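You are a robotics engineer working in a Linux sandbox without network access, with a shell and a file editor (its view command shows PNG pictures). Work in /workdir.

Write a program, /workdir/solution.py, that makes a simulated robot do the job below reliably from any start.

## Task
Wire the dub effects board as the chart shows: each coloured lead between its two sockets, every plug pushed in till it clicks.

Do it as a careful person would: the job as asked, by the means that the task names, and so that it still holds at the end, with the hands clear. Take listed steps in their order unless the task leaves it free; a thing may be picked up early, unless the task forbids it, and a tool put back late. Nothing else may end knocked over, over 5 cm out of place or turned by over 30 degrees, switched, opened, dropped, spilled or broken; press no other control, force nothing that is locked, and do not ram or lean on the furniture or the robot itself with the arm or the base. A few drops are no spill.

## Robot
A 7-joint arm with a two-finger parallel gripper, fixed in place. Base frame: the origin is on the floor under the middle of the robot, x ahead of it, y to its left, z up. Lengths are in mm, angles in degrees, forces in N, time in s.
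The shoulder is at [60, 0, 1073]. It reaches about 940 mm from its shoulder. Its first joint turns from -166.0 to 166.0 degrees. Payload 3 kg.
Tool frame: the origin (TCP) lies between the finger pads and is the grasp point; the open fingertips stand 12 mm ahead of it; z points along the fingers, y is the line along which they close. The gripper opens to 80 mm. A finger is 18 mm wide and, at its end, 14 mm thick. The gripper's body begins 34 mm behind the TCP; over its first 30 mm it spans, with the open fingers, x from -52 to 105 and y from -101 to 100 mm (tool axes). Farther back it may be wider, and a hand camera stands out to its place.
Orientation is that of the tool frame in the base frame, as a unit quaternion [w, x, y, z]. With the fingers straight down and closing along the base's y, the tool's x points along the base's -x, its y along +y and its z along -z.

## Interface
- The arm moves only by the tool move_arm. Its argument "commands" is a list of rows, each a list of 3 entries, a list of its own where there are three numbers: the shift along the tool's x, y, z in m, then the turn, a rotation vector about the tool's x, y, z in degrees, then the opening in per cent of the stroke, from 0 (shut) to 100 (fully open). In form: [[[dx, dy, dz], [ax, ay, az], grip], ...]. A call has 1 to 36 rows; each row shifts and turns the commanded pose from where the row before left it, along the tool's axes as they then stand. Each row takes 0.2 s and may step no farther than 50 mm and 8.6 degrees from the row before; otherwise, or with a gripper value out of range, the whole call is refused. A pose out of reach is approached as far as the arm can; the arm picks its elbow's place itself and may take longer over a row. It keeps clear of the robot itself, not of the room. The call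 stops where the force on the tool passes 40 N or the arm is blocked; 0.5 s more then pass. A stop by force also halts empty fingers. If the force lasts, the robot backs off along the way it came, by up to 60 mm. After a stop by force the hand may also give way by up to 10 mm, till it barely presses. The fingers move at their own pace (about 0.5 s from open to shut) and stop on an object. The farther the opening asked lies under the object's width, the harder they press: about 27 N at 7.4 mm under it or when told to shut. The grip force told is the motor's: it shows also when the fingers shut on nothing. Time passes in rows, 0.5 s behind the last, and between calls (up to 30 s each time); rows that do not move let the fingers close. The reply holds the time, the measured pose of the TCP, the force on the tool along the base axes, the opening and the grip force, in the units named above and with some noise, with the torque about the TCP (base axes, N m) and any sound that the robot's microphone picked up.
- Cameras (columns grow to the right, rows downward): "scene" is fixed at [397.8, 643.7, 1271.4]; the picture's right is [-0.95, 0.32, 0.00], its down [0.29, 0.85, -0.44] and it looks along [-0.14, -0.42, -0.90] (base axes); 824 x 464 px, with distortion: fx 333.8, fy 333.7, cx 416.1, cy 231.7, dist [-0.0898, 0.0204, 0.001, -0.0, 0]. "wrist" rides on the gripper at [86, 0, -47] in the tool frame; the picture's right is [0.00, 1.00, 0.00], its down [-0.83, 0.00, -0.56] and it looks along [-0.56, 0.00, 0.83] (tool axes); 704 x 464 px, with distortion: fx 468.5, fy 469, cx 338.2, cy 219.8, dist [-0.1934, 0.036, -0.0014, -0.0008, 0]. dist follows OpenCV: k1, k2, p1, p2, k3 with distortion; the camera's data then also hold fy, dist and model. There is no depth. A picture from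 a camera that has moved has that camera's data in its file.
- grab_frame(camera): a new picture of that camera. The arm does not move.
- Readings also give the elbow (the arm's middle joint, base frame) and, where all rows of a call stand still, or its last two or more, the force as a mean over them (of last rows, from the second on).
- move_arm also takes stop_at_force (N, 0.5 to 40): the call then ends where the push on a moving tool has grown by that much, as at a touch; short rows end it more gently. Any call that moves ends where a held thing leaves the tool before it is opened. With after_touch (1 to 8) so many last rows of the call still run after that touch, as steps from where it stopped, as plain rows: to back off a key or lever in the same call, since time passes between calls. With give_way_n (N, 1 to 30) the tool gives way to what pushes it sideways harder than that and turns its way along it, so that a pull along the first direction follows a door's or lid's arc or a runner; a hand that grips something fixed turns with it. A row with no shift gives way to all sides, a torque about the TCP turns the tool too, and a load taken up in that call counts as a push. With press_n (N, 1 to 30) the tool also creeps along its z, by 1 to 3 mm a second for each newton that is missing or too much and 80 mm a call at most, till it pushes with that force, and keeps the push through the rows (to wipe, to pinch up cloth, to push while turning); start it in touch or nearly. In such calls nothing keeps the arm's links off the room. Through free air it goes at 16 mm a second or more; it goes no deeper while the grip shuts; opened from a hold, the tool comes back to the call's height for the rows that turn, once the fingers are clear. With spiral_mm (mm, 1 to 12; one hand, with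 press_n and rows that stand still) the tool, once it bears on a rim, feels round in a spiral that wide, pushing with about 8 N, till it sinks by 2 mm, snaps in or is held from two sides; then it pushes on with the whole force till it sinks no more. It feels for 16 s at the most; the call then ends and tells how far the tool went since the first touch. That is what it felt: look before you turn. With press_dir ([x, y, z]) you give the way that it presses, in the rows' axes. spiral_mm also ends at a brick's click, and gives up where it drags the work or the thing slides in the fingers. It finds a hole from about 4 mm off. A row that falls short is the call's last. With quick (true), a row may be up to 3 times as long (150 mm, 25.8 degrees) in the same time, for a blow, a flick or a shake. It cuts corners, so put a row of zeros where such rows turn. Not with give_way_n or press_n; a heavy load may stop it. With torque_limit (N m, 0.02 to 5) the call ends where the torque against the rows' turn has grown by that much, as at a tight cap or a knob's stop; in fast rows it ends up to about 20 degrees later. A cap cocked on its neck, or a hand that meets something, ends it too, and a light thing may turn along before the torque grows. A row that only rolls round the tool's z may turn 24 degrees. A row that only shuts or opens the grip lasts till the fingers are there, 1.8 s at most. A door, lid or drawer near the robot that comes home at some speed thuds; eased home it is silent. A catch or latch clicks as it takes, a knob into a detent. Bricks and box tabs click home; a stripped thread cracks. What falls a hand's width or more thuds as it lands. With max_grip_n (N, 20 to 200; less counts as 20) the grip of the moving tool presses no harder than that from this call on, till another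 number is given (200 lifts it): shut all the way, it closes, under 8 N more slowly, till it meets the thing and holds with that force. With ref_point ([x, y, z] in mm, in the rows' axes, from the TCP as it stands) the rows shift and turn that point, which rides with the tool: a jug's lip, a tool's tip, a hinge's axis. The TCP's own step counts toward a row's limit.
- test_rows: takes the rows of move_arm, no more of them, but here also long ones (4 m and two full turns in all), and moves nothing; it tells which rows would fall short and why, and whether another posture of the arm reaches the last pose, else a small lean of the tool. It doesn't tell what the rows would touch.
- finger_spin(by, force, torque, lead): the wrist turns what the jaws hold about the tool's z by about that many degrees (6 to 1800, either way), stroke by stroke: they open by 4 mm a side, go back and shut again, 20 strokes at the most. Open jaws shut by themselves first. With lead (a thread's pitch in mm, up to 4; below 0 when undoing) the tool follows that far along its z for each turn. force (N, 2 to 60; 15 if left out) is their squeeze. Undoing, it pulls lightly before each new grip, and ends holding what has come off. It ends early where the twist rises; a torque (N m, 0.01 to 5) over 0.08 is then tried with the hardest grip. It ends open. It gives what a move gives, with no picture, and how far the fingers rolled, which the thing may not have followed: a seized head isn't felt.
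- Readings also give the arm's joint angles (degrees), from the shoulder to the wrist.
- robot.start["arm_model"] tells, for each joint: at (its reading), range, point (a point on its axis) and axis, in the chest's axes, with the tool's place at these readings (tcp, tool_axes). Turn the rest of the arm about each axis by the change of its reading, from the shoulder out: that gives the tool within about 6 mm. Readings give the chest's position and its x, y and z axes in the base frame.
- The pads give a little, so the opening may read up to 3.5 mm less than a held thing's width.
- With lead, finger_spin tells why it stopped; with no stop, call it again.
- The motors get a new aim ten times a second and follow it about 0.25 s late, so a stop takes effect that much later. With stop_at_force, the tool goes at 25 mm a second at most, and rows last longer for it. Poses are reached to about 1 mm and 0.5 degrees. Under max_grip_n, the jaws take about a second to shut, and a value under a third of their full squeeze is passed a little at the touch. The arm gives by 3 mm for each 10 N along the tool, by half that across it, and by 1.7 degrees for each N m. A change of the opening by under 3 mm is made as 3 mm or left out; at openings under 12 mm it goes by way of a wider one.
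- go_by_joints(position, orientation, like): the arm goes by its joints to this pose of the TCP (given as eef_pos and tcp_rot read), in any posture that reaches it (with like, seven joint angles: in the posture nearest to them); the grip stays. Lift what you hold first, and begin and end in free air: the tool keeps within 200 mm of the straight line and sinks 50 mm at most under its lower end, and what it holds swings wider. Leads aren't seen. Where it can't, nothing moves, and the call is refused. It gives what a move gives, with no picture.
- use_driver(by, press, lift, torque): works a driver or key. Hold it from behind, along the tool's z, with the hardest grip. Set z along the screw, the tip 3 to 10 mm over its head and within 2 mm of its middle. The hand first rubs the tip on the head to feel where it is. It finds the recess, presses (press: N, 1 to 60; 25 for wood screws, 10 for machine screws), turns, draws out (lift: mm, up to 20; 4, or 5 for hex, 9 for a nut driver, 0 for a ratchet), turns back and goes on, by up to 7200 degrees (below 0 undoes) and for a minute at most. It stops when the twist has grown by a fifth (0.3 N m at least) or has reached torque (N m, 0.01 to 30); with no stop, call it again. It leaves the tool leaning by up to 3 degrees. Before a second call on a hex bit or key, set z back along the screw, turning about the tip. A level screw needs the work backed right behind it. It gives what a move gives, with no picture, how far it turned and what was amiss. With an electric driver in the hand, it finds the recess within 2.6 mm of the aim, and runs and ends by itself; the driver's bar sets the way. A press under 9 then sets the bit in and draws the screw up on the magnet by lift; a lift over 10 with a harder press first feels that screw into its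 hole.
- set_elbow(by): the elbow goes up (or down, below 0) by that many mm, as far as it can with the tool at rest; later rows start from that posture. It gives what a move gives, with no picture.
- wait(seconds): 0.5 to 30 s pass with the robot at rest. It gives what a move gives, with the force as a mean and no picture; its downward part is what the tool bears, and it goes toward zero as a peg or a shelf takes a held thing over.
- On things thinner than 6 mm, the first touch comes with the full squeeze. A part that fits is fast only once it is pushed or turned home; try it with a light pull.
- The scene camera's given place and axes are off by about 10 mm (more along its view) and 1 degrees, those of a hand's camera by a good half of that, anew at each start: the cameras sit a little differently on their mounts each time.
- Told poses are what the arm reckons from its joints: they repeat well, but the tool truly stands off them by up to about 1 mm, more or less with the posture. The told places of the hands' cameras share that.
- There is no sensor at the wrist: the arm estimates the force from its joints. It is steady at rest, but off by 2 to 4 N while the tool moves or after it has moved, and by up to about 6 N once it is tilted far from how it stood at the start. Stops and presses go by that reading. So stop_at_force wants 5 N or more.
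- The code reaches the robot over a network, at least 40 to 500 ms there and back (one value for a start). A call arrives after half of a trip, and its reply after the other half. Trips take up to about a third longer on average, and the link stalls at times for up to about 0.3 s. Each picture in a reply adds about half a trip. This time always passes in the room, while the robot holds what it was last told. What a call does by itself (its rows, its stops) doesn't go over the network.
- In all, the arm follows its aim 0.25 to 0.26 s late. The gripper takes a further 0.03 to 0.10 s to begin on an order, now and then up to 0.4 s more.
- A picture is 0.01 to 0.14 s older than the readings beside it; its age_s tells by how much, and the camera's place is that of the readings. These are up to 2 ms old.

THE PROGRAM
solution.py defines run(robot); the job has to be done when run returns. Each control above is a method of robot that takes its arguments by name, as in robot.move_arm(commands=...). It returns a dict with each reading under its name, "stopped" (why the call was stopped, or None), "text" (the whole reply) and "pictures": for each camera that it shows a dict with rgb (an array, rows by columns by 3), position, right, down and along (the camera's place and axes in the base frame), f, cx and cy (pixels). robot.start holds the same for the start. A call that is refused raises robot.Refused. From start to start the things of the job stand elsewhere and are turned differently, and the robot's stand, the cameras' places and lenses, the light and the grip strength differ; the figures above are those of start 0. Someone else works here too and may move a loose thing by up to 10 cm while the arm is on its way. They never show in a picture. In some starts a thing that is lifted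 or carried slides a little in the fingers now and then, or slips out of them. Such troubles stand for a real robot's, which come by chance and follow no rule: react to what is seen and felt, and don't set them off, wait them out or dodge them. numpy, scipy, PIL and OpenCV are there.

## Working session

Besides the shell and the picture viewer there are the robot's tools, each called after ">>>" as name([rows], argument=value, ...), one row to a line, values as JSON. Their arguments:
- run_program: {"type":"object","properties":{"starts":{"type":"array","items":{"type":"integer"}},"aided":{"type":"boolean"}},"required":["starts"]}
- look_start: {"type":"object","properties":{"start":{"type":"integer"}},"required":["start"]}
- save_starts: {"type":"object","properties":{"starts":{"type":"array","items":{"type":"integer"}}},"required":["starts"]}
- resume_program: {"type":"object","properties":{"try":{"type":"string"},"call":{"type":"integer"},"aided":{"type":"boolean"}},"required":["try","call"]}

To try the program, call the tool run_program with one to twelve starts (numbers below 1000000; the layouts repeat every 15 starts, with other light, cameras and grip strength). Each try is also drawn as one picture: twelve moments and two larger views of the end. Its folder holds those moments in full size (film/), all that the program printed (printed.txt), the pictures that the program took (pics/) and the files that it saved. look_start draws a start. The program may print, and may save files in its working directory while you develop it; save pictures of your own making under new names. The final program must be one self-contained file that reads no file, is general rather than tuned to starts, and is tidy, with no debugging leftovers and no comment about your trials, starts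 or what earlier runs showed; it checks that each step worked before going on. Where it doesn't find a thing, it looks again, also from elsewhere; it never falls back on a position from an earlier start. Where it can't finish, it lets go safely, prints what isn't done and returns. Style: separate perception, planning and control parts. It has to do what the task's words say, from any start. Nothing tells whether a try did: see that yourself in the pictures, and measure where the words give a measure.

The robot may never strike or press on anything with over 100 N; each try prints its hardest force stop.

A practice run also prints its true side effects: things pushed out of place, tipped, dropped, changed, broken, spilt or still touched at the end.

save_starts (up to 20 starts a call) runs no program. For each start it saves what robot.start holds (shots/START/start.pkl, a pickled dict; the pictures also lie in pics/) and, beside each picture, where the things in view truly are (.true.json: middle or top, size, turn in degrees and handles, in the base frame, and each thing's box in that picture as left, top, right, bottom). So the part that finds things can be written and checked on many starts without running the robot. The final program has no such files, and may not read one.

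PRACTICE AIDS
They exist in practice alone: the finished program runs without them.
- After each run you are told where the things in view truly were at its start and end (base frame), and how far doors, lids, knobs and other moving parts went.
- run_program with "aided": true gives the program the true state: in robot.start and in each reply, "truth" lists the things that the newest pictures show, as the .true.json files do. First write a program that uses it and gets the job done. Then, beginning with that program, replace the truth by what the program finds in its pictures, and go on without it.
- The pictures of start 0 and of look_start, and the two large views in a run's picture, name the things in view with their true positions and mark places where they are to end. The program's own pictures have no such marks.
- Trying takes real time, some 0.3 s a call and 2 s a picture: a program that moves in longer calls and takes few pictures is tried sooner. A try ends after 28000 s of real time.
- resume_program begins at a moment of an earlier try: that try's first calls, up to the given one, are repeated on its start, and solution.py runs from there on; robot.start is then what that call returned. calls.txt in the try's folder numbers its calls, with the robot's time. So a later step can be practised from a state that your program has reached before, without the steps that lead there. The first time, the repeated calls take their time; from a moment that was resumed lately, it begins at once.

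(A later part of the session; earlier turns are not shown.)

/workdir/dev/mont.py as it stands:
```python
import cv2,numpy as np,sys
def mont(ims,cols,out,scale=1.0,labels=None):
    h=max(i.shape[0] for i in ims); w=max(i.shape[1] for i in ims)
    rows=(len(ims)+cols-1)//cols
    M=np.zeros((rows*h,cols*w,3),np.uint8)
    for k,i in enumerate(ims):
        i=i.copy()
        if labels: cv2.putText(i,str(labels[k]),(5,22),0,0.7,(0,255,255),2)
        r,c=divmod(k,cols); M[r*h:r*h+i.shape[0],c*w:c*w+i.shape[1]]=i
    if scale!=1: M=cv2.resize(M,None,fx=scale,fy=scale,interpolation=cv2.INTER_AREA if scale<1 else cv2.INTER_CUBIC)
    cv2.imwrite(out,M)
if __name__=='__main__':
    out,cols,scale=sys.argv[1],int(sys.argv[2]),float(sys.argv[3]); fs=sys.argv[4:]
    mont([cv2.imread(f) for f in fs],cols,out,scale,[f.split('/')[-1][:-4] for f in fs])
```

```bash
cd /workdir && cat src/90_job.py; cat dev/trace.py; cat dev/build.sh
```

```text
# ------------------------------------------------------------------------------------ the job

# Views, as (u, v, turned, lean, distance), that fix the board and the hand camera's mount.
SURVEY_VIEWS = ((0, 40, 0, -28, 230), (-60, 40, 55, 0, 260), (0, 40, 0, 14, 260), (60, 40, -55, 0, 260))
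# Places (u, v) round which lost leads are looked for.
SEARCH_PLACES = ((-330, 0), (330, 0), (0, 20), (-520, 0), (520, 0), (-400, 160), (400, 160), (0, -130))
# How far (swing, reach, offset) a held plug tends to be from what is expected of it.
SPREAD_PICKED, SPREAD_SWUNG, SPREAD_CARRIED, SPREAD_UPSET = (5, 2, 1.5), (2.5, 3, 1.8), (2.5, 1.5, 1.2), (8, 4, 2.5)
TRIES_PER_LEAD, ROUNDS = 8, 3


def side_of(socket):
    return 1 if SOCKETS[socket][0] > 0 else -1


class Job:
    """Keeps track of which plugs are home, and chooses the next step from that and from what it sees."""

    def __init__(self, robot):
        self.arm = Arm(robot)
        self.board = self.hand = None
        self.wiring = {}
        self.home = set()           # sockets whose plug has clicked
        self.loose = {}             # socket: how far above home a plug stands that hasn't
        self.last_seen = {}         # colour: where a free plug of it was
        self.views, self.others = [], []    # the last look round, and the other plugs that it showed
        self.failed_grasps, self.failed_pushes = [], {socket: [] for socket in SOCKETS}

    # ---- finding things

    def find_board(self):
        """Fix the board's pose and the hand camera's mount, starting from the scene camera's picture."""
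        arm = self.arm
        arm.opening = 80.0
        for attempt in range(4):
            board, fit = spot_board(arm.look("scene"), USUAL_TOP_HEIGHT)
            if fit < 0.3:
                arm.move(arm.aim.turned(UP, 25, SHOULDER_AT).raised_to(USUAL_TOP_HEIGHT + LEAD_LANDS))
                continue
            views = [Hand(arm, board).view(board.point(0, 20), 15 * attempt, -15, 350)]
            board, _ = spot_board(views[0], USUAL_TOP_HEIGHT, board)
            for u, v, turned, lean, distance in SURVEY_VIEWS:
                pose = view_pose(board.point(u, v), board.yaw - 90 + turned, lean, distance + 20 * attempt)
                arm.move(pose, pose)
                views.append(arm.look())
            board, mount, good_views = calibrate(views, board)
            if good_views >= 3:
                self.board, self.hand = board, Hand(arm, board)
                arm.mount, arm.table_colour = mount, table_colour(views, board)
                return
        raise Setback("the board wasn't found")

    def find_wiring(self):
        """Read the chart until two pictures agree."""
        readings = []
        for u, distance in product((0, 50, -50, 130, -130), (400, 440)):
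            wiring = read_chart(self.hand.view(self.board.point(u, 330, 80), 0, 32, distance))
            if wiring and wiring in readings:
                self.wiring = wiring
                return
            readings.append(wiring)
        raise Setback("the chart couldn't be read")

    def standing(self, but=None):
        return [standing_plug(self.board, socket, self.loose.get(socket, 0.0))
                for socket in self.home | set(self.loose) if socket != but]

    def free_plugs(self, views, colour, flat=False):
        """The plugs of a colour that the views show outside the sockets."""
        taken = np.array([plug.middle for plug in self.standing()]).reshape(-1, 3)

        def possible(points):
            apart = np.linalg.norm(points[..., None, :2] - taken[:, :2], axis=-1).min(axis=-1, initial=np.inf)
            return (above_ground(self.board, points, 4.0 * flat) > BARREL_RADIUS - 3) & (apart > 11)

        count = 2 - sum(socket in self.home or socket in self.loose for socket in self.wiring[colour])
        plugs = find_plugs(views, colour, self.board.table_z, possible, flat) if count else []
        return [plug for plug in plugs if possible(plug.middle)][:count]

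    def find_leads(self):
        """Note where each lead lies."""
        views = [self.hand.view(self.board.point(side * 350, 0, TABLE_TOP), -10 * side, -12, 390) for side in (-1, 1)]
        for colour in COLOURS:
            plugs = [plug for view in views for plug in self.free_plugs([view], colour, flat=True)]
            if plugs:
                self.last_seen[colour] = max(plugs, key=lambda plug: plug.score).middle

    def look_round(self, colour, place, turned):
        """Two pictures of a place; returns the colour's plugs there and notes all the others."""
        place = np.array([place[0], place[1], self.board.table_z])
        self.arm.opening = 80.0
        self.arm.centre_elbow()
        self.views = [self.hand.view(place, turned + half, -8, 340) for half in (-35, 35)]
        found = {each: self.free_plugs(self.views, each) for each in COLOURS}
        self.others = self.standing() + [plug for each in COLOURS if each != colour for plug in found[each]]
        return [fit_edges(self.views, colour, plug)[0] for plug in found[colour]]

    def choose_plug(self, colour, anchor):
        """A free plug of the colour that can be grasped, with its grasp; None if there is none."""
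        places = [self.last_seen[colour]] if colour in self.last_seen else []
        if anchor:
            u, v = SOCKETS[anchor]
            places += [self.board.point(u + along, v + across) for along, across in
                       ((170 * side_of(anchor), 0), (0, 0), (-170 * side_of(anchor), 0), (0, -150))]
        else:
            places += [self.board.point(u, v) for u, v in SEARCH_PLACES]
        for place in places:
            plugs = self.look_round(colour, place, (0, -20, 20)[len(self.failed_grasps) % 3])
            options = []
            for plug in plugs:
                others = self.others + [other for other in plugs if other is not plug]
                grasp = plan_grasp(self.board, plug, others, self.views, self.failed_grasps)
                if grasp:
                    options.append((grasp.cost + 10 * (1 - plug.score), len(options), plug, grasp, others))
            if options:
                _, _, plug, grasp, self.others = min(options)
                return plug, grasp
            if anchor and any(plug.score > 0.75 for plug in plugs):
                break
        return None

    # ---- handling one plug

    def pick_up(self, colour, plug, grasp):
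        """Check from close by that the plug is still there, then take it; returns it in the tool frame."""
        hand, arm = self.hand, self.arm

        def seen_again(height):
            hand.hover(grasp, height)
            view = arm.look()
            found = plug_again(view, colour, plug)
            if found is None or np.linalg.norm(found.middle - plug.middle) > 9:
                raise Setback("the plug isn't where it was seen")
            return view, found

        self.last_seen[colour] = plug.middle
        try:
            close_view, _ = seen_again(110)
            plug = fit_edges(self.views + [close_view], colour, plug)[0]
            grasp = plan_grasp(self.board, plug, self.others, [close_view], self.failed_grasps) or grasp
            _, plug = seen_again(35)
            grasp = plan_grasp(self.board, plug, self.others, [close_view], self.failed_grasps) or grasp
            arm.aim = arm.pose
            arm.opening = grasp.opening
            taken = plug.seen_from(hand.pick(grasp))
        except Setback:
            self.failed_grasps.append(grasp)
            raise
        return hand.measure_grip(colour, taken, SPREAD_PICKED)

    def stand_upright(self, colour, held, side, height):
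        """Swing the plug until it points along the fingers."""
        for _ in range(3):
            if not sits_well(held):
                raise Setback("the plug sits badly in the fingers")
            if held.swing < NEARLY_UPRIGHT:
                return held
            self.hand.swing_upright(held, side, height)
            held, height = self.hand.measure_grip(colour, when_swung(held), SPREAD_SWUNG), 0
        raise Setback("the plug doesn't stay upright")

    def push_yaw(self, socket, held, side):
        yaw = plan_push(self.board, socket, held, self.standing(but=socket), side, self.failed_pushes[socket])
        if yaw is None:
            raise Setback("the hand has no room at the socket")
        return yaw

    def insert(self, colour, socket, held, side):
        """Bring the upright plug over the socket, look at it once more, push it home and let go."""
        hand, spread = self.hand, SPREAD_CARRIED
        for _ in range(3):
            hand.carry(over_socket(self.board, socket, held, self.push_yaw(socket, held, side), 75), OVER_LOOPS)
            held = self.stand_upright(colour, hand.measure_grip(colour, held, spread), side, OVER_LOOPS)
            yaw, spread = self.push_yaw(socket, held, side), SPREAD_UPSET
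            try:
                hand.carry(over_socket(self.board, socket, held, yaw, 80), OVER_LOOPS)
                hand.feed_pin(socket, held, yaw)
            except Setback:
                hand.check_carried(self.arm.rise(60, step=8))
            else:
                if hand.push_home(socket):
                    return self.let_go_in(colour, socket)
                height = max(self.arm.pose.world(held.tip)[2] - standing_plug(self.board, socket).tip[2], 0.0)
                if height < PIN_LENGTH - 12:        # deep enough to stand while the fingers take a better hold
                    self.loose[socket], held = height, UPRIGHT
                    hand.grip_standing(socket, height + 3, yaw)
                    if hand.push_home(socket):
                        return self.let_go_in(colour, socket)
                self.pull_out(socket)
            self.failed_pushes[socket].append(yaw)
        raise Setback("the plug didn't go in")

    def let_go_in(self, colour, socket):
        self.home.add(socket)
        self.loose.pop(socket, None)
        self.judge([self.hand.release()], colour, socket)

    def judge(self, views, colour, socket):
        """Bring the record of a socket in line with the pictures; returns the height of its plug."""
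        height = height_in_socket(views, self.board, socket, colour)
        if height is not None and socket not in self.home:
            self.loose[socket] = height
        elif height is None and looks_empty(views, self.board, socket):
            self.home.discard(socket)
            self.loose.pop(socket, None)
        return height

    def grip_in(self, socket, height):
        """Go to the plug that stands in a socket, and grip it."""
        yaw = self.push_yaw(socket, UPRIGHT, side_of(socket))
        self.arm.opening = RELEASE_OPENING
        self.hand.go(over_socket(self.board, socket, UPRIGHT, yaw, height + 50))
        try:
            self.hand.grip_standing(socket, height, yaw)
        except Setback:
            self.failed_pushes[socket].append(yaw)
            raise

    def pull_out(self, socket):
        self.hand.pull_out(socket)
        self.home.discard(socket)
        self.loose.pop(socket, None)

    def press_in(self, colour, socket):
        """Push home a plug that stands in its socket without having clicked; failing that, put it in afresh."""
        self.grip_in(socket, self.loose[socket])
        if self.hand.push_home(socket):
            return self.let_go_in(colour, socket)
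        self.pull_out(socket)
        self.insert(colour, socket, UPRIGHT, side_of(socket))

    def anchor_lead(self, colour, held, lies, attempt):
        """Lay the lead out and put its first plug in."""
        socket, side = plan_anchor(self.wiring[colour], lies)
        aside = (0, -40, 30)[attempt % 3]
        self.hand.lay_out(socket, side, aside)
        self.last_seen[colour] = lay_out_path(self.board, socket, side, aside)[0].at
        self.insert(colour, socket, held, side)

    def anchor_of(self, colour):
        return next((socket for socket in self.wiring[colour] if socket in self.home), None)

    def side_for(self, point, anchor):
        """The side of the board at which to handle a plug that is now at this point."""
        u = self.board.local(point)[0]
        return side_of(anchor) if anchor and abs(u) < WALL_U else np.sign(u)

    def next_step(self, colour, attempt):
        """Put one more plug of the lead in."""
        sockets, anchor = self.wiring[colour], self.anchor_of(colour)
        for socket in sockets:
            if socket in self.loose:
                return self.press_in(colour, socket)
        choice = self.choose_plug(colour, anchor)
        if choice is None and anchor is None:
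            raise Setback("no plug of the lead can be grasped")
        if choice is None:      # the free plug is out of the fingers' reach: lay the lead out afresh
            self.grip_in(anchor, 0.0)
            self.pull_out(anchor)
            self.hand.check_carried(self.arm.move(self.arm.aim.raised_to(self.hand.z(LEAD_HANGS)), stop_at_force=12))
            return self.anchor_lead(colour, UPRIGHT, side_of(anchor), attempt)
        side = self.side_for(choice[0].middle, anchor)
        on_board = abs(self.board.local(choice[0].middle)[0]) < WALL_U
        held = self.pick_up(colour, *choice)
        if on_board and not anchor:
            raise Setback("the lead lies on the board")
        held = self.stand_upright(colour, held, side, OVER_LOOPS if on_board else LOW_CARRY)
        if anchor:
            self.insert(colour, next(socket for socket in sockets if socket != anchor), held, side)
        else:
            self.anchor_lead(colour, held, side, attempt)

    def recover(self, colour):
        """After a setback: put down what the fingers hold, rise, and see what the sockets hold."""
        arm, anchor = self.arm, self.anchor_of(colour)
        on_board = abs(self.board.local(arm.pose.at)[0]) < WALL_U
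        if arm.opening == 0 and arm.gap > 11:
            side = self.side_for(arm.pose.at, anchor)
            place = plan_resting_place(self.board, arm.pose, side, anchor, self.others, self.views)
            self.hand.put_down(place, 0 if not on_board else OVER_LOOPS if anchor else LEAD_HANGS)
            self.last_seen[colour] = place.at
        elif arm.opening == 0:
            self.last_seen[colour] = arm.pose.at
            arm.open_to(RELEASE_OPENING)
        self.hand.withdraw()
        if on_board or "pop" in arm.heard:
            self.inspect()

    # ---- the whole

    def inspect(self):
        """Look at all the sockets from three sides; returns those whose clicked plug seems to stand proud."""
        self.arm.opening, self.arm.heard = 80.0, ""
        views = [self.hand.view(self.board.point(u, 40), turned, 10, 350) for u, turned in ((-60, 50), (0, 0), (60, -50))]
        heights = {(colour, socket): self.judge(views, colour, socket) for colour in COLOURS for socket in self.wiring[colour]}
        return [pair for pair, height in heights.items() if pair[1] in self.home and height is not None and height > 3.7]

    def make_sure(self, colour, socket):
        """Look closer at a plug that seems to have lifted since it clicked, and push it back if it has."""
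        views = [self.hand.view(self.board.socket(socket), turned, 10, 270) for turned in (-60, -20, 20, 60)]
        height = height_in_socket(views, self.board, socket, colour)
        if height is not None and height > 3.2:
            self.grip_in(socket, height)
            self.hand.push_home(socket, rocks=())
            self.let_go_in(colour, socket)

    def unfinished(self):
        return [colour for colour in COLOURS if not self.wiring or not self.home.issuperset(self.wiring[colour])]

    def attempt(self, colour, step, *details):
        """Take a step with a lead; after a setback, get ready for the next."""
        try:
            step(colour, *details)
        except (Setback, self.arm.robot.Refused) as setback:
            print(f"{colour} lead: {setback}; going on from there")
            with suppress(Setback):
                self.recover(colour)

    def wire(self, colour):
        self.failed_grasps = []
        for attempt in range(TRIES_PER_LEAD):
            if colour in self.unfinished():
                self.attempt(colour, self.next_step, attempt)

    def do(self):
        self.find_board()
        self.find_wiring()
        self.find_leads()
        order = plan_order(self.wiring, {colour: self.board.local(place)[0] for colour, place in self.last_seen.items()})
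        for _ in range(ROUNDS):
            for colour in order:
                self.wire(colour)
            for colour, socket in self.inspect():
                self.attempt(colour, self.make_sure, socket)
            if not self.unfinished():
                return

    def stand_clear(self):
        arm = self.arm
        if arm.opening == 0:
            arm.open_to(RELEASE_OPENING)
        arm.move(arm.aim.raised_to(USUAL_TOP_HEIGHT + LEAD_LANDS), step=20)


def run(robot):
    job = Job(robot)
    try:
        job.do()
    except (Setback, robot.Refused) as trouble:
        print(f"Stopped: {trouble}")
    job.stand_clear()
    left = job.unfinished()
    print(f"Not done: the {', '.join(left)} lead" if left else "All five leads are wired.")


# ======== development tracing
import pickle, traceback, time as _time
np.set_printoptions(precision=1, suppress=True, linewidth=200)
class Rec:
    def __init__(s,robot): s.r=robot; s.start=robot.start; s.Refused=robot.Refused; s.log=[]; s.state={k:v for k,v in robot.start.items() if k!='pictures'}; s.n=0; s.truth=robot.start.get('truth')
    def __getattr__(s,name):
        def call(**kw):
            if s.state['time']>_CAP: raise _Cap()
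            r=getattr(s.r,name)(**kw); s.n+=1
            if 'eef_pos' in r: s.state={k:v for k,v in r.items() if k not in('pictures','truth','text')}
            if name=='grab_frame':
                s.truth=r.get('truth'); p=dict(r['pictures'][kw['camera']]); p['rgb']=cv2.imencode('.png',p['rgb'])[1]
                s.log.append(dict(tag='/'.join(_stack),colour=_G.get('colour'),call=s.n,cam=kw['camera'],pic=p,truth=r.get('truth'),state=s.state))
            elif r.get('stopped') or r.get('heard'): _note('   !',name,(r.get('stopped') or '')[:70],r.get('heard') or '',_where())
            if name!='grab_frame': print(f"[{s.n}] {'/'.join(_stack[-2:])} {name} {len(kw.get('commands',[]))} {_where(1)} {r.get('heard') or ''} {(r.get('stopped') or '')[:40]}",file=_G['c'],flush=True)
            return r
        return call
class _Cap(BaseException): pass
_CAP=1500
_stack=[]; _G={}
def _note(*a): print(f"[{_G['r'].n}]",*a,file=_G['f'],flush=True)
def _i(x): return '('+','.join(str(int(round(float(k)))) for k in x)+')'
def _where(fine=0):
    j=_G['job']; st=_G['r'].state; b=j.board
    if fine and b: return f"t{st['time']:.0f} aim{b.local(j.arm.aim.at)} at{b.local(st['eef_pos'])} F{np.array(st['contact_force'])@b.axes} gap{st['finger_gap']} q{_i(st['joint angles'])}"
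    return f"t{st['time']:.0f} at{_i(b.local(st['eef_pos']) if b else st['eef_pos'])} F{_i(st['contact_force'])} gap{st['finger_gap']} q{_i(st['joint angles'])}"
def _pl(p):
    b=_G['job'].board
    return 'None' if p is None else f"{_i(b.local(p.at(39)))}h{wrap(heading(p.axis)-b.yaw):.0f}d{np.degrees(np.arcsin(-p.axis[2])):.0f}s{p.score:.2f}"
def _tr(c):
    b=_G['job'].board
    return 'T:'+' '.join(f"{_i(b.local(t['centre']))}t{t['tilt']:.0f}" for t in _G['r'].truth or [] if t['name']==f'{c} plug')
def _th():
    P=_G['job'].arm.pose; ts=[t for t in _G['r'].truth or [] if t['name']==f"{_G['colour']} plug"]
    if not ts: return ''
    t=min(ts,key=lambda t:np.linalg.norm(np.array(t['centre'])-P.at)); x=level(P.yaw); a=x*sind(t['tilt'])-UP*cosd(t['tilt'])
    return 'T:'+_h(Plug(np.array(t['centre'])+39*a,a).seen_from(P))
def _h(h): g=h.at(h.reach); return f"sw{h.swing:.0f} reach{h.reach:.1f} grip({g[0]:.1f},{g[2]:.1f}) tip{h.tip}"
def _wrap(owner,name,show=None):
    f=owner[name] if isinstance(owner,dict) else getattr(owner,name)
    def g(*a,**k):
        _stack.append(name)
        if name=='wire': _G['colour']=a[1]
        try: r=f(*a,**k)
        except Setback as e:
            if not getattr(e,'told',0): e.told=1; _note('SETBACK','/'.join(_stack[1:]),e,_where())
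            raise
        finally: _stack.pop()
        if show:
            try: s=show(r,*a,**k)
            except Exception as e: s='trace error '+repr(e)
            if s is not None: _note(name,s)
        return r
    if isinstance(owner,dict): owner[name]=g
    else: setattr(owner,name,g)
_w=lambda r,*a,**k:_where()
_wrap(Job,'find_board',lambda r,j:f"{[float(x) for x in j.board.at]} {j.board.yaw} {[float(x) for x in j.arm.mount]}")
_wrap(Job,'find_wiring'); _wrap(Job,'find_leads',lambda r,j:' '.join(c+_i(j.board.local(j.last_seen[c])) if c in j.last_seen else c+'?' for c in COLOURS))
_wrap(Job,'wire',lambda r,j,c:f'{c} ======== '+_where())
_wrap(Job,'look_round',lambda r,j,c,p,t:f"{c} {_i(j.board.local(p))} {[_pl(x) for x in r]} {_tr(c)}")
_wrap(Job,'inspect',lambda r,j:f"{len(j.home)} {j.loose} {r} "+' '.join(f"{_i(j.board.local(t['centre']))}" for t in _G['r'].truth or [] if t['name'].endswith('plug')))
_wrap(Job,'recover',_w); _wrap(Job,'insert'); _wrap(Job,'pick_up'); _wrap(Job,'stand_upright'); _wrap(Job,'grip_in',_w); _wrap(Job,'pull_out',_w); _wrap(Job,'make_sure',_w)
_wrap(globals(),'plug_again',lambda r,v,c,p:f"{_pl(r)} {_tr(c)}")
_wrap(globals(),'held_plug',lambda r,v,c,e,s:f"{_h(r)} sc{r.score:.2f} n{len(v)} {_th()}")
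_wrap(globals(),'height_in_socket',lambda r,v,b,s,c:f"{s} {r}" if (r is None and s in _G['job'].home) or (r is not None and abs(r)>2) or len(v)==1 else None)
_wrap(Hand,'pick',lambda r,h,g:f"open{g.opening:.0f} slide{(g.entry.at-g.pose.at)@g.pose.axes[:,0]:.0f} cost{g.cost:.1f} yaw{wrap(g.pose.yaw-h.board.yaw):.0f} dz{r.at[2]-g.pose.at[2]:.1f} "+_where())
_wrap(Hand,'feed_pin',lambda r,h,s,held,yaw:f"{s} yaw{wrap(yaw-h.board.yaw):.0f} "+_where())
_wrap(Hand,'push_home',lambda r,h,s,**k:f"{s} {r} "+_where())
for _n in('swing_upright','lay_out','put_down','grip_standing'): _wrap(Hand,_n,_w)
for _n in('measure_grip','hover','release','withdraw'): _wrap(Hand,_n)
_run=run; _init=Job.__init__
def _init2(s,robot): _G['job']=s; _init(s,robot)
Job.__init__=_init2
def run(robot):
    _G['r']=Rec(robot); _G['f']=open('notes.txt','w'); _G['c']=open('moves.txt','w')
    try: _run(_G['r'])
    except _Cap: print('CAPPED')
    except Exception: _note(traceback.format_exc()); print(traceback.format_exc()[-400:])
    finally: _note('END',_where(),f'cpu{_time.process_time():.0f}'); pickle.dump(_G['r'].log,open('log.pkl','wb'))
#!/bin/bash
cd /workdir; if [ "$1" = final ]; then cat src/*.py > solution.py; else cat src/*.py dev/trace.py > solution.py; fi; python3 -c "import solution" && wc -l solution.py
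```

```bash
cd /workdir && ls runs | tail -20; cat dev/notes.sh dev/show.py dev/load.py; cat tmp/t35.py; nproc; free -g
```

```text
010_start0
010_start19
010_start27
010_start7
011_start0
011_start19
012_start0
013_start0
014_start0
014_start1
014_start2
014_start3
015_start2
015_start3
015_start4
015_start5
015_start6
015_start7
015_start8
015_start9
#!/bin/bash
# notes.sh run start [grep pattern]
cat /workdir/runs/$(printf %03d $1)_start$2/notes.txt | grep -E "${3:-.}" | cut -c1-200
exec(open('/workdir/dev/load.py').read())
# show.py run start cols scale call call ...   (nearest picture at or after the call)
run,s,cols,scale=int(sys.argv[1]),int(sys.argv[2]),int(sys.argv[3]),float(sys.argv[4]); L=logof(run,s); ims=[];lab=[]
for c in sys.argv[5:]:
    l=min(L,key=lambda l:abs(l['call']-int(c)-0.1)); im=bgr(l['pic']['rgb']); ims.append(np.uint8(255*(im/255)**0.8)); lab.append(f"{l['call']} {l['tag'].split('/')[-1]}")
mont(ims,cols,'/workdir/tmp/a.png',scale,lab)
import glob,pickle,json,sys
sys.path.insert(0,'/workdir/dev')
from mont import mont
for _f in sorted(glob.glob('/workdir/src/*.py')):
    exec(compile(open(_f).read(),_f,'exec'),globals())
np.set_printoptions(precision=2, suppress=True, linewidth=160)
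def bgr(x): return np.ascontiguousarray(x[...,::-1])
def loadlog(run):
    L=pickle.load(open(glob.glob(f'/workdir/runs/{run:03d}_*/log.pkl')[0],'rb'))
    for l in L: l['pic']['rgb']=cv2.imdecode(l['pic']['rgb'],1)
    return L
def toolpose(l):
    w,x,y,z=l['state']['tcp_rot']; return Pose(np.array(l['state']['eef_pos']),Rotation.from_quat([x,y,z,w]).as_matrix())
def logof(run,s):
    L=pickle.load(open(f'/workdir/runs/{run:03d}_start{s}/log.pkl','rb'))
    for l in L: l['pic']['rgb']=cv2.imdecode(l['pic']['rgb'],1)
    return L
def flat_truth(truth,colour):
    """initial plugs: direction away from the lead's centre"""
    lead=[t for t in truth if t['name']==colour+' patch lead']
    out=[]
    for t in truth:
        if t['name']==colour+' plug' and lead:
            c=np.array(t['centre']); a=max((level(t['yaw']+k*90) for k in range(4)),key=lambda a:a@(c-np.array(lead[0]['centre'])))
            out.append(Plug(c+39*a,a))
    return out
S8=(19,20,27,33,7,10,8,2,21,14)
def calof(run,s):
    import re
    t=[l for l in open(f'/workdir/runs/{run:03d}_start{s}/notes.txt') if 'board' in l][0]
    x=[float(k) for k in re.findall(r'-?\d+\.\d+(?:e-?\d+)?',t.replace('float64',''))]
    return Board(x[:3],x[3]),np.array(x[4:10])
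class Lazy(dict):
    def __getitem__(s,k):
        v=dict.__getitem__(s,k)
        return dict(v,rgb=cv2.imdecode(v['rgb'],1)) if k=='pic' else v
def logof(run,s): return [Lazy(l) for l in pickle.load(open(f'/workdir/runs/{run:03d}_start{s}/log.pkl','rb'))]
def true_held(l):
    P=toolpose(l); ts=[t for t in l['truth'] if t['name'].endswith('plug')]
    if not ts: return None,None
    t=min(ts,key=lambda t:np.linalg.norm(np.array(t['centre'])-P.world([0,0,10]))); c=np.array(t['centre'])
    if np.linalg.norm(c-P.at)>40: return None,None
    x=unit(np.cross(P.axes[:,1],-UP)); a=x*sind(t['tilt'])-UP*cosd(t['tilt'])
    return Plug(c+39*a,a).seen_from(P),t['name'].split()[0]
def theta(h): return heading([h.axis[2],h.axis[0]])
def draw(im,v,p,col=(0,0,255),off=(0,0),k=1):
    for q in outline(v,p.tip[None],p.axis[None])[0][0]: cv2.circle(im,tuple(np.int32(np.round((q-off+0.5)*k-0.5))),1,col,-1)
_cal8=None
def camof(run,s,L=None):
    """board, mount, table colour"""
    global _cal8
    L=L or logof(run,s)
    if run==8:
        _cal8=_cal8 or pickle.load(open('/workdir/tmp/cal8.pkl','rb')); at,yaw,m=_cal8[s]; b=Board(at,yaw)
    else: b,m=calof(run,s)
    return b,m,table_colour([View(l['pic'],m) for l in L if l['tag'].endswith('board') and l['cam']=='wrist'][:5],b)
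exec(open('/workdir/dev/load.py').read())
import time
ims=[];lab=[]
for run,s,c in eval(sys.argv[1]):
    L=logof(run,s); b,m,tc=camof(run,s,L); i=[k for k,l in enumerate(L) if l['call']==c][0]
    V=[View(l['pic'],m,tc) for l in L[i-1:i+2]]; col=L[i]['colour']
    ok=lambda p:(above_ground(b,p)>4.5)&(np.abs(b.local(p)[...,0])>170)
    F={k:[p for p in find_plugs(V[:2],k,b.table_z,ok) if ok(p.middle)][:2] for k in COLOURS}
    for p in F[col]:
        p2=fit_edges(V,col,p)[0]; others=[q for k in F for q in F[k] if q is not p]; failed=[]
        for k in range(2):
            t=time.time(); g=plan_grasp(b,p2,others,V[2:],failed)
            if not g: print('none'); break
            failed.append(g); im=bgr(V[2].rgb).copy()
            for P,colr in((g.entry,(0,0,255)),(g.pose,(255,0,0))):
                for q in V[2].pixels(P.world(finger_ends(g.opening))): cv2.circle(im,tuple(np.int32(q)),1,colr,-1)
            ims.append(im[:,150:550]); lab.append(f"{s}:{c} cost{g.cost:.1f} open{g.opening:.0f} {time.time()-t:.1f}s")
mont(ims,4,'tmp/a.png',0.9,lab)
2
               total        used        free      shared  buff/cache   available
Mem:               3           0           3           0           0           3
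Swap:              0           0           0
```

```bash
cd /workdir && cut -c1-230 runs/015_start9/notes.txt | head -150
```

```text
[11] find_board [332.8743124938008, 362.72745101943997, 770.4477330677544] -44.75564475837348 [-1.243371517216249, -2.799518220943827, -6.121526752542067, 0.007250972677153996, -0.0017208311982799982, -0.007968164626995297]
[19] find_leads red(-207,-77,-32) yellow(384,28,-32) green(-461,25,-32) white(-331,-23,-32) blue(202,-71,-32)
[24] look_round blue (202,-71,-32) ['(203,-77,-33)h-89d0s0.99', '(243,-76,-33)h-89d1s0.99'] T:(204,-78,-33)t90 (244,-77,-33)t90
[26] plug_again (243,-77,-33)h-89d1s0.99 T:(204,-78,-33)t90 (244,-77,-33)t90
[28] plug_again (243,-77,-33)h-89d-1s0.99 T:(204,-78,-33)t90 (244,-77,-33)t90
[33] pick open31 slide-11 cost4.7 yaw-113 dz0.4 t61 at(243,-64,12) F(0,1,-1) gap13.4 q(16,18,3,150,-4,12,1)
[36] held_plug sw90 reach53.1 grip(-0.0,4.5) tip[53.1  0.6  4.3] sc1.27 n2 T:sw91 reach54.1 grip(-0.0,5.7) tip[54.1  0.2  4.6]
[40] swing_upright t80 at(204,-36,60) F(0,-1,1) gap13.9 q(27,13,-4,142,34,37,38)
[43] held_plug sw2 reach55.1 grip(-6.4,5.9) tip[-4.7  0.1 61. ] sc1.38 n2 T:sw1 reach56.1 grip(-7.1,5.8) tip[-6.1 -0.3 62. ]
[46] lay_out t95 at(118,-1,140) F(0,0,1) gap13.9 q(30,0,8,146,0,34,82)
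[50] held_plug sw2 reach55.6 grip(-6.7,5.9) tip[-4.9  0.4 61.5] sc1.45 n2 T:sw2 reach55.6 grip(-7.2,5.9) tip[-5.6 -0.5 61.5]
[55] feed_pin ECHO IN yaw-180 t110 at(111,-1,54) F(1,0,1) gap13.9 q(32,13,7,146,-10,20,92)
[62]    ! move_arm  snap t117 at(112,0,31) F(0,0,14) gap13.9 q(33,17,5,146,-12,17,93)
[63] push_home ECHO IN True t118 at(112,0,31) F(3,0,3) gap13.9 q(33,17,5,146,-12,17,93)
[67] height_in_socket ECHO IN 0.5
[71] look_round blue (290,0,345) ['(298,53,-26)h31d16s1.00'] T:(299,52,-25)t72 (119,0,9)t0
[73] plug_again (298,51,-26)h32d17s1.00 T:(299,52,-25)t72 (119,0,9)t0
[75] plug_again (300,53,-25)h32d18s1.00 T:(299,52,-25)t72 (119,0,9)t0
[79] pick open28 slide0 cost0.0 yaw32 dz-0.0 t153 at(289,46,20) F(0,0,0) gap13.7 q(27,28,-6,127,6,25,-151)
[82] held_plug sw71 reach49.9 grip(1.4,1.5) tip[48.7 -0.1 17.5] sc1.31 n2 T:sw72 reach50.2 grip(1.2,2.1) tip[48.9  0.5 17.7]
[86] swing_upright t173 at(204,-36,54) F(0,-1,0) gap14.1 q(76,24,-52,139,54,48,24)
[89] held_plug sw7 reach47.1 grip(-3.1,6.1) tip[ 2.3  0.5 52.8] sc1.42 n2 T:sw6 reach45.8 grip(-2.8,6.0) tip[ 1.9  0.4 51.5]
[93] held_plug sw8 reach47.4 grip(-3.0,6.1) tip[ 3.5  0.2 53.1] sc1.35 n2 T:sw6 reach47.1 grip(-2.3,6.0) tip[ 3.   0.1 52.8]
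[98] feed_pin SEND yaw-180 t193 at(53,80,45) F(0,0,2) gap15.3 q(97,34,-46,129,32,31,72)
[105]    ! move_arm  snap t201 at(52,80,24) F(0,-1,12) gap14.1 q(94,36,-42,129,35,28,71)
[106] push_home SEND True t202 at(52,80,24) F(2,2,3) gap14.1 q(94,36,-42,129,35,28,71)
[111] height_in_socket SEND 0.5
[111] wire blue ======== t217 at(51,78,210) F(0,0,2) gap24.1 q(51,3,-3,129,-10,49,99)
[115] look_round red (-207,-77,-32) ['(-247,-79,-32)h-96d-1s1.00', '(-207,-83,-33)h-97d1s1.00'] T:(-246,-80,-33)t90 (-206,-84,-33)t90
[117] plug_again (-247,-80,-32)h-96d-2s1.00 T:(-246,-80,-33)t90 (-206,-84,-33)t90
[119] plug_again (-247,-80,-32)h-96d-0s1.00 T:(-246,-80,-33)t90 (-206,-84,-33)t90
[122]    ! move_arm stopped in row 5: the force on the tool passed its limit at 40 N (the   t240 at(-248,-86,-27) F(0,-1,0) gap31.7 q(78,30,6,138,-13,13,80)
[122] SETBACK pick_up/pick something is in the fingers' way t240 at(-248,-86,-27) F(0,-1,0) gap31.7 q(78,30,6,138,-13,13,80)
[123] recover t250 at(-248,-86,210) F(0,0,0) gap31.7 q(71,-5,15,139,2,46,69)
[127] look_round red (-246,-72,-32) ['(-207,-83,-32)h-93d2s1.00', '(-247,-78,-33)h-95d2s1.00'] T:(-246,-80,-33)t90 (-206,-84,-33)t90
[129] plug_again (-247,-80,-33)h-96d2s1.00 T:(-246,-80,-33)t90 (-206,-84,-33)t90
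[131] plug_again (-247,-79,-33)h-96d1s1.00 T:(-246,-80,-33)t90 (-206,-84,-33)t90
[136] pick open37 slide33 cost5.2 yaw-120 dz1.5 t277 at(-245,-66,13) F(0,0,0) gap13.7 q(74,24,9,138,-11,18,76)
[139] held_plug sw91 reach53.2 grip(0.0,6.3) tip[53.2  0.9  5.7] sc1.22 n2 T:sw90 reach52.4 grip(0.0,5.4) tip[52.4  0.3  5.5]
[143] swing_upright t297 at(-205,-35,61) F(1,0,0) gap13.7 q(45,26,37,128,-41,52,-23)
[146] held_plug sw114 reach50.6 grip(1.4,8.9) tip[ 47.6   0.9 -11.9] sc0.83 n2 T:sw118 reach47.8 grip(2.8,10.9) tip[ 44.9   0.2 -11.6]
[148] held_plug sw118 reach49.8 grip(2.4,10.2) tip[ 46.3   0.8 -13.2] sc0.94 n3 T:sw118 reach47.9 grip(2.7,10.8) tip[ 45.   -0.1 -11.8]
[148] SETBACK stand_upright the plug sits badly in the fingers t303 at(-204,-35,111) F(1,0,1) gap13.7 q(42,19,41,128,-34,56,-28)
[151]    ! move_arm stopped in row 21: the force on the tool changed by as much as was ask  t316 at(-264,30,-16) F(0,0,1) gap13.4 q(47,43,30,116,-41,31,-29)
[153] put_down t318 at(-265,29,45) F(0,-1,1) gap44.5 q(43,36,36,119,-35,36,-32)
[155] recover t328 at(-265,29,210) F(0,-1,0) gap44.5 q(74,11,6,118,-1,51,-55)
[159] look_round red (-265,30,-28) ['(-246,28,-34)h0d-3s1.00', '(-270,-63,-32)h-48d-1s1.00'] T:(-245,27,-32)t90 (-269,-64,-32)t90
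[161] plug_again (-270,-63,-32)h-48d-1s0.98 T:(-245,27,-32)t90 (-269,-64,-32)t90
[163] plug_again (-270,-64,-32)h-49d-3s0.94 T:(-245,27,-32)t90 (-269,-64,-32)t90
[165]    ! move_arm stopped in row 10: the force on the tool changed by as much as was ask  t351 at(-279,-53,-27) F(0,-1,1) gap27.7 q(85,33,1,130,-2,17,2)
[167] pick open28 slide0 cost0.0 yaw-49 dz0.8 t353 at(-279,-53,13) F(0,-1,-1) gap13.7 q(84,27,2,131,-2,22,1)
[170] held_plug sw93 reach51.8 grip(0.0,6.5) tip[51.8  0.2  4. ] sc1.21 n2 T:sw90 reach53.1 grip(-0.0,5.9) tip[53.1 -0.7  6.1]
[174] swing_upright t371 at(-205,-34,60) F(0,1,1) gap13.9 q(89,21,-7,129,-19,44,-38)
[177] held_plug sw3 reach55.0 grip(-7.2,6.1) tip[-4.2  0.7 61. ] sc1.27 n2 T:sw3 reach56.2 grip(-6.9,6.1) tip[-3.8  0.2 62.2]
[180] lay_out t387 at(-117,0,138) F(2,1,2) gap13.9 q(73,5,-6,140,1,36,-69)
[184] held_plug sw3 reach56.2 grip(-7.4,6.1) tip[-4.2  0.5 62.2] sc1.37 n2 T:sw4 reach56.8 grip(-7.2,6.2) tip[-3.1 -0.9 62.9]
[189] feed_pin SAMPLER OUT yaw0 t402 at(-110,1,54) F(0,0,0) gap13.9 q(69,16,-3,141,10,22,-78)
[196]    ! move_arm  snap t409 at(-110,1,32) F(-2,-2,14) gap13.9 q(68,20,-1,141,12,18,-80)
[197] push_home SAMPLER OUT True t410 at(-110,0,32) F(1,3,2) gap13.9 q(68,20,-1,141,12,18,-80)
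[201] height_in_socket SAMPLER OUT 0.0
[205] look_round red (-290,30,345) ['(-221,105,-30)h101d9s1.00'] T:(-220,104,-31)t81 (-117,1,9)t0
[209] grip_standing t444 at(-120,1,31) F(-3,1,7) gap13.9 q(68,20,-1,140,0,20,-68)
[209] grip_in t444 at(-120,1,31) F(-3,1,7) gap13.9 q(68,20,-1,140,0,20,-68)
[215]    ! move_arm  pop t451 at(-119,1,53) F(0,1,1) gap13.9 q(67,17,0,140,0,23,-68)
[216] pull_out t453 at(-119,0,102) F(0,-1,0) gap13.9 q(67,10,0,141,0,30,-68)
[220] lay_out t474 at(-118,0,141) F(0,1,2) gap13.9 q(64,4,3,140,-1,36,-68)
[224] held_plug sw-1 reach57.4 grip(0.3,5.7) tip[-1.1 -0.1 63.1] sc1.22 n2 T:sw2 reach56.2 grip(2.2,5.6) tip[ 4.  -0.8 61.8]
[229] feed_pin SAMPLER OUT yaw0 t488 at(-119,0,55) F(0,2,2) gap13.9 q(67,16,0,140,-2,24,-66)
[237]    ! move_arm  snap t498 at(-120,1,31) F(1,0,12) gap13.9 q(67,20,0,139,-3,21,-65)
[238] push_home SAMPLER OUT True t500 at(-120,1,31) F(-1,2,5) gap13.9 q(67,20,0,139,-3,21,-65)
[242] height_in_socket SAMPLER OUT 0.5
[246] look_round red (-290,0,345) ['(-285,-1,-30)h-177d3s1.00'] T:(-286,-1,-31)t81 (-117,0,9)t0
[248] plug_again (-287,-1,-30)h-178d4s1.00 T:(-286,-1,-31)t81 (-117,0,9)t0
[250] plug_again (-287,-1,-30)h-179d7s1.00 T:(-286,-1,-31)t81 (-117,0,9)t0
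[254] pick open34 slide0 cost2.7 yaw-163 dz0.6 t537 at(-273,-1,12) F(0,0,0) gap13.7 q(89,31,-7,124,8,26,104)
[257] held_plug sw85 reach51.0 grip(0.3,2.1) tip[51.1  0.8  6.8] sc1.16 n2 T:sw83 reach50.7 grip(0.5,2.0) tip[50.8 -0.2  8.3]
[261] swing_upright t557 at(-203,-34,56) F(0,0,1) gap14.1 q(50,25,32,128,-39,50,-24)
[264] held_plug sw6 reach47.4 grip(-3.9,6.1) tip[ 0.8  0.4 53.3] sc1.41 n2 T:sw5 reach48.1 grip(-2.8,5.9) tip[ 1.3  0.1 53.9]
[268] held_plug sw6 reach47.6 grip(-4.0,6.1) tip[ 1.1  0.5 53.5] sc1.36 n2 T:sw6 reach47.7 grip(-2.1,5.9) tip[ 2.6 -0.6 53.4]
[273] feed_pin FILTER IN yaw0 t577 at(-62,1,45) F(0,-1,1) gap13.9 q(31,18,26,144,-6,19,-74)
[280]    ! move_arm  snap t584 at(-62,0,23) F(0,0,14) gap14.1 q(33,22,23,144,-9,15,-72)
[281] push_home FILTER IN True t585 at(-62,0,23) F(2,3,3) gap13.9 q(33,22,23,144,-9,15,-72)
[286] height_in_socket FILTER IN -1.0
[286] wire red ======== t599 at(-60,-1,210) F(0,0,1) gap23.9 q(56,-7,3,142,10,44,-83)
[290] look_round white (-331,-23,-32) [] T:(-370,-40,-33)t90 (-355,-36,-33)t90
[295] look_round white (-330,0,0) [] T:(-370,-40,-33)t90 (-355,-36,-33)t90
[299] look_round white (330,0,0) [] T:(-370,-40,-33)t90 (-355,-36,-33)t90
[304] look_round white (0,20,0) ['(-141,4,17)h152d53s0.70', '(41,164,-18)h-59d-42s0.58'] T:(-370,-40,-33)t90 (-355,-36,-33)t90
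[306] plug_again None T:(-370,-40,-33)t90 (-355,-36,-33)t90
[306] SETBACK pick_up the plug isn't where it was seen t646 at(-135,0,138) F(1,0,1) gap37.2 q(58,6,11,139,-2,36,118)
[313] inspect 4 {} [] (-460,16,-33) (-420,16,-32) (-370,-40,-33) (-355,-36,-33) (-65,1,9) (-117,1,9) (58,80,9) (119,0,9) (349,11,-33) (387,21,-33)
[313] recover t663 at(-56,-57,220) F(1,0,1) gap80.0 q(47,-20,18,153,-5,42,72)
[317] look_round white (-138,2,23) [] T:(-370,-40,-33)t90 (-355,-36,-33)t90
[321] look_round white (-330,0,0) [] T:(-370,-40,-33)t90 (-355,-36,-33)t90
[326] look_round white (330,0,0) [] T:(-370,-40,-33)t90 (-355,-36,-33)t90
[331] look_round white (0,20,0) ['(-172,19,-24)h171d48s0.58'] T:(-370,-40,-33)t90 (-355,-36,-33)t90
[335] look_round white (-520,0,0) ['(-413,-83,95)h-3d68s0.63'] T:(-370,-40,-33)t90 (-355,-36,-33)t90
[337] plug_again None T:(-370,-40,-33)t90 (-355,-36,-33)t90
[337] SETBACK pick_up the plug isn't where it was seen t716 at(-417,-82,220) F(0,1,2) gap27.7 q(50,22,52,112,-21,56,-40)
[339] recover t720 at(-418,-82,219) F(0,-1,0) gap27.7 q(94,14,3,112,-1,54,-53)
[343] look_round white (-416,-83,101) [] T:(-370,-40,-33)t90 (-355,-36,-33)t90
[347] look_round white (-330,0,0) ['(-371,-40,-32)h-78d0s0.81', '(-360,-31,-9)h79d-35s0.59'] T:(-370,-40,-33)t90 (-355,-36,-33)t90
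[349] plug_again (-360,-18,-9)h97d-35s0.68 T:(-370,-40,-33)t90 (-355,-36,-33)t90
[349] SETBACK pick_up the plug isn't where it was seen t744 at(-362,-41,94) F(1,0,1) gap37.8 q(98,22,-10,127,-71,12,-81)
[350] recover t751 at(-361,-41,209) F(0,-1,0) gap37.8 q(91,7,0,132,-48,21,-106)
[354] look_round white (-361,-36,-13) ['(-207,-64,108)h143d-71s0.60', '(-142,32,-29)h15d31s0.59'] T:(-370,-40,-33)t90 (-355,-36,-33)t90
[356] plug_again (-193,-67,108)h-126d-71s0.53 T:(-370,-40,-33)t90 (-355,-36,-33)t90
[356] SETBACK pick_up the plug isn't where it was seen t771 at(-204,-65,207) F(-1,-1,1) gap28.3 q(136,-20,-68,160,-35,-2,-180)
[358] recover t774 at(-204,-65,209) F(0,0,1) gap28.3 q(134,-20,-65,160,-26,-2,-186)
[364] look_round white (-206,-65,101) ['(-354,-54,-8)h-86d13s0.60', '(-368,-43,-28)h-123d52s0.57'] T:(-370,-40,-33)t90 (-355,-36,-33)t90
[366] plug_again (-356,-47,-8)h-81d13s0.68 T:(-370,-40,-33)t90 (-355,-36,-33)t90
[368] plug_again (-355,-55,-7)h-81d10s0.62 T:(-370,-40,-33)t90 (-355,-36,-33)t90
[372] SETBACK pick_up/pick the fingers don't hold just a plug's barrel t809 at(-357,-42,-4) F(1,0,2) gap0.0 q(77,37,13,117,-18,28,49)
[374] recover t820 at(-357,-43,210) F(0,0,0) gap23.9 q(70,13,22,117,-6,51,41)
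[378] look_round white (-357,-42,-4) ['(-173,5,6)h94d28s0.54'] T:(-370,-40,-33)t90 (-355,-36,-33)t90
[380] plug_again (-165,13,6)h106d28s0.38 T:(-370,-40,-33)t90 (-355,-36,-33)t90
[380] SETBACK pick_up the plug isn't where it was seen t834 at(-171,-10,123) F(0,0,1) gap27.7 q(59,8,14,138,-4,34,-154)
[387] inspect 4 {} [] (-460,16,-33) (-420,16,-32) (-370,-40,-33) (-355,-36,-33) (-65,1,9) (-117,1,9) (58,80,9) (119,0,9) (349,11,-33) (387,21,-33)
[387] recover t851 at(-56,-58,219) F(1,0,1) gap79.8 q(11,-32,56,153,24,45,51)
[392] look_round white (-172,-1,9) ['(-352,-40,-19)h-97d46s0.61', '(-166,4,9)h85d-14s0.58'] T:(-370,-40,-33)t90 (-355,-36,-33)t90
[394] plug_again (-357,-42,-19)h-77d43s0.70 T:(-370,-40,-33)t90 (-355,-36,-33)t90
[396] plug_again (-358,-41,-19)h-75d45s0.66 T:(-370,-40,-33)t90 (-355,-36,-33)t90
[399] SETBACK pick_up/pick the fingers don't hold just a plug's barrel t875 at(-361,-32,-9) F(0,0,1) gap0.0 q(90,38,1,115,-1,27,32)
[401] recover t886 at(-361,-32,210) F(0,0,1) gap23.9 q(88,14,3,115,-1,52,32)
[405] look_round white (-361,-32,-9) [] T:(-370,-40,-33)t90 (-355,-36,-33)t90
[409] look_round white (-330,0,0) ['(-356,-36,-33)h-83d-1s0.81', '(-368,-41,-32)h-169d47s0.52'] T:(-370,-40,-33)t90 (-355,-36,-33)t90
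[411] plug_again (-356,-36,-33)h-83d-2s0.84 T:(-370,-40,-33)t90 (-355,-36,-33)t90
[413] plug_again (-356,-36,-33)h-83d-2s0.85 T:(-370,-40,-33)t90 (-355,-36,-33)t90
[416]    ! move_arm stopped in row 9: the force on the tool passed its limit at 40 N (the   t918 at(-353,-64,-27) F(0,-1,2) gap27.9 q(92,37,0,121,0,22,40)
[416] SETBACK pick_up/pick something is in the fingers' way t918 at(-353,-64,-27) F(0,-1,2) gap27.9 q(92,37,0,121,0,22,40)
[417] recover t928 at(-353,-64,210) F(0,0,1) gap27.9 q(90,9,2,121,0,50,40)
[417] wire white ======== t928 at(-353,-64,210) F(0,0,1) gap27.9 q(90,9,2,121,0,50,40)
[421] look_round green (-461,25,-32) ['(-421,16,-32)h-91d-1s1.00', '(-460,17,-32)h-90d-1s1.00'] T:(-460,16,-33)t90 (-420,16,-32)t90
[423] plug_again (-461,16,-32)h-91d-1s1.00 T:(-460,16,-33)t90 (-420,16,-32)t90
[425] plug_again (-461,16,-32)h-92d-4s0.92 T:(-460,16,-33)t90 (-420,16,-32)t90
[429] pick open28 slide0 cost0.0 yaw-92 dz0.8 t950 at(-461,29,13) F(0,0,1) gap13.4 q(92,50,0,86,0,44,50)
[432] held_plug sw92 reach50.5 grip(0.0,5.7) tip[50.5  0.3  3.8] sc1.08 n2 T:sw90 reach51.8 grip(-0.0,6.4) tip[51.8 -0.5  6.6]
[436] swing_upright t969 at(-204,-34,60) F(1,-1,1) gap14.1 q(65,22,17,128,-31,48,-30)
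[439] held_plug sw6 reach51.7 grip(-6.3,6.4) tip[-0.6  0.8 57.8] sc1.34 n2 T:sw7 reach53.0 grip(-6.6,6.5) tip[-0.1  0.2 59.1]
[442] lay_out t985 at(-56,80,140) F(0,0,1) gap14.1 q(48,13,10,128,-4,40,-75)
[446] held_plug sw7 reach51.9 grip(-6.8,6.6) tip[-0.1  0.6 58. ] sc1.38 n2 T:sw7 reach53.1 grip(-6.0,6.4) tip[ 0.5 -0.6 59.2]
[451] feed_pin CH 2 yaw0 t999 at(-48,81,49) F(1,0,3) gap14.1 q(44,24,11,130,7,26,-87)
[458]    ! move_arm  snap t1007 at(-48,80,28) F(-1,0,13) gap14.1 q(44,27,11,129,7,23,-87)
[459] push_home CH 2 True t1008 at(-48,80,28) F(3,3,6) gap14.1 q(44,27,11,129,6,22,-87)
[463] height_in_socket CH 2 0.0
[467] look_round green (-290,48,345) ['(-232,111,-31)h-158d1s0.98'] T:(-54,80,9)t1 (-230,112,-31)t81
[469] plug_again (-231,111,-31)h-162d0s1.00 T:(-54,80,9)t1 (-230,112,-31)t81
[471] plug_again (-231,112,-31)h-163d9s1.00 T:(-54,80,9)t1 (-230,112,-31)t81
[475] pick open31 slide0 cost1.5 yaw-155 dz-0.8 t1045 at(-222,114,16) F(-2,-1,0) gap13.7 q(66,39,6,107,-6,34,96)
[478] held_plug sw80 reach48.7 grip(0.2,4.8) tip[48.1  0.1 13. ] sc1.25 n2 T:sw81 reach47.9 grip(-0.0,5.9) tip[47.3  0.3 13.3]
```

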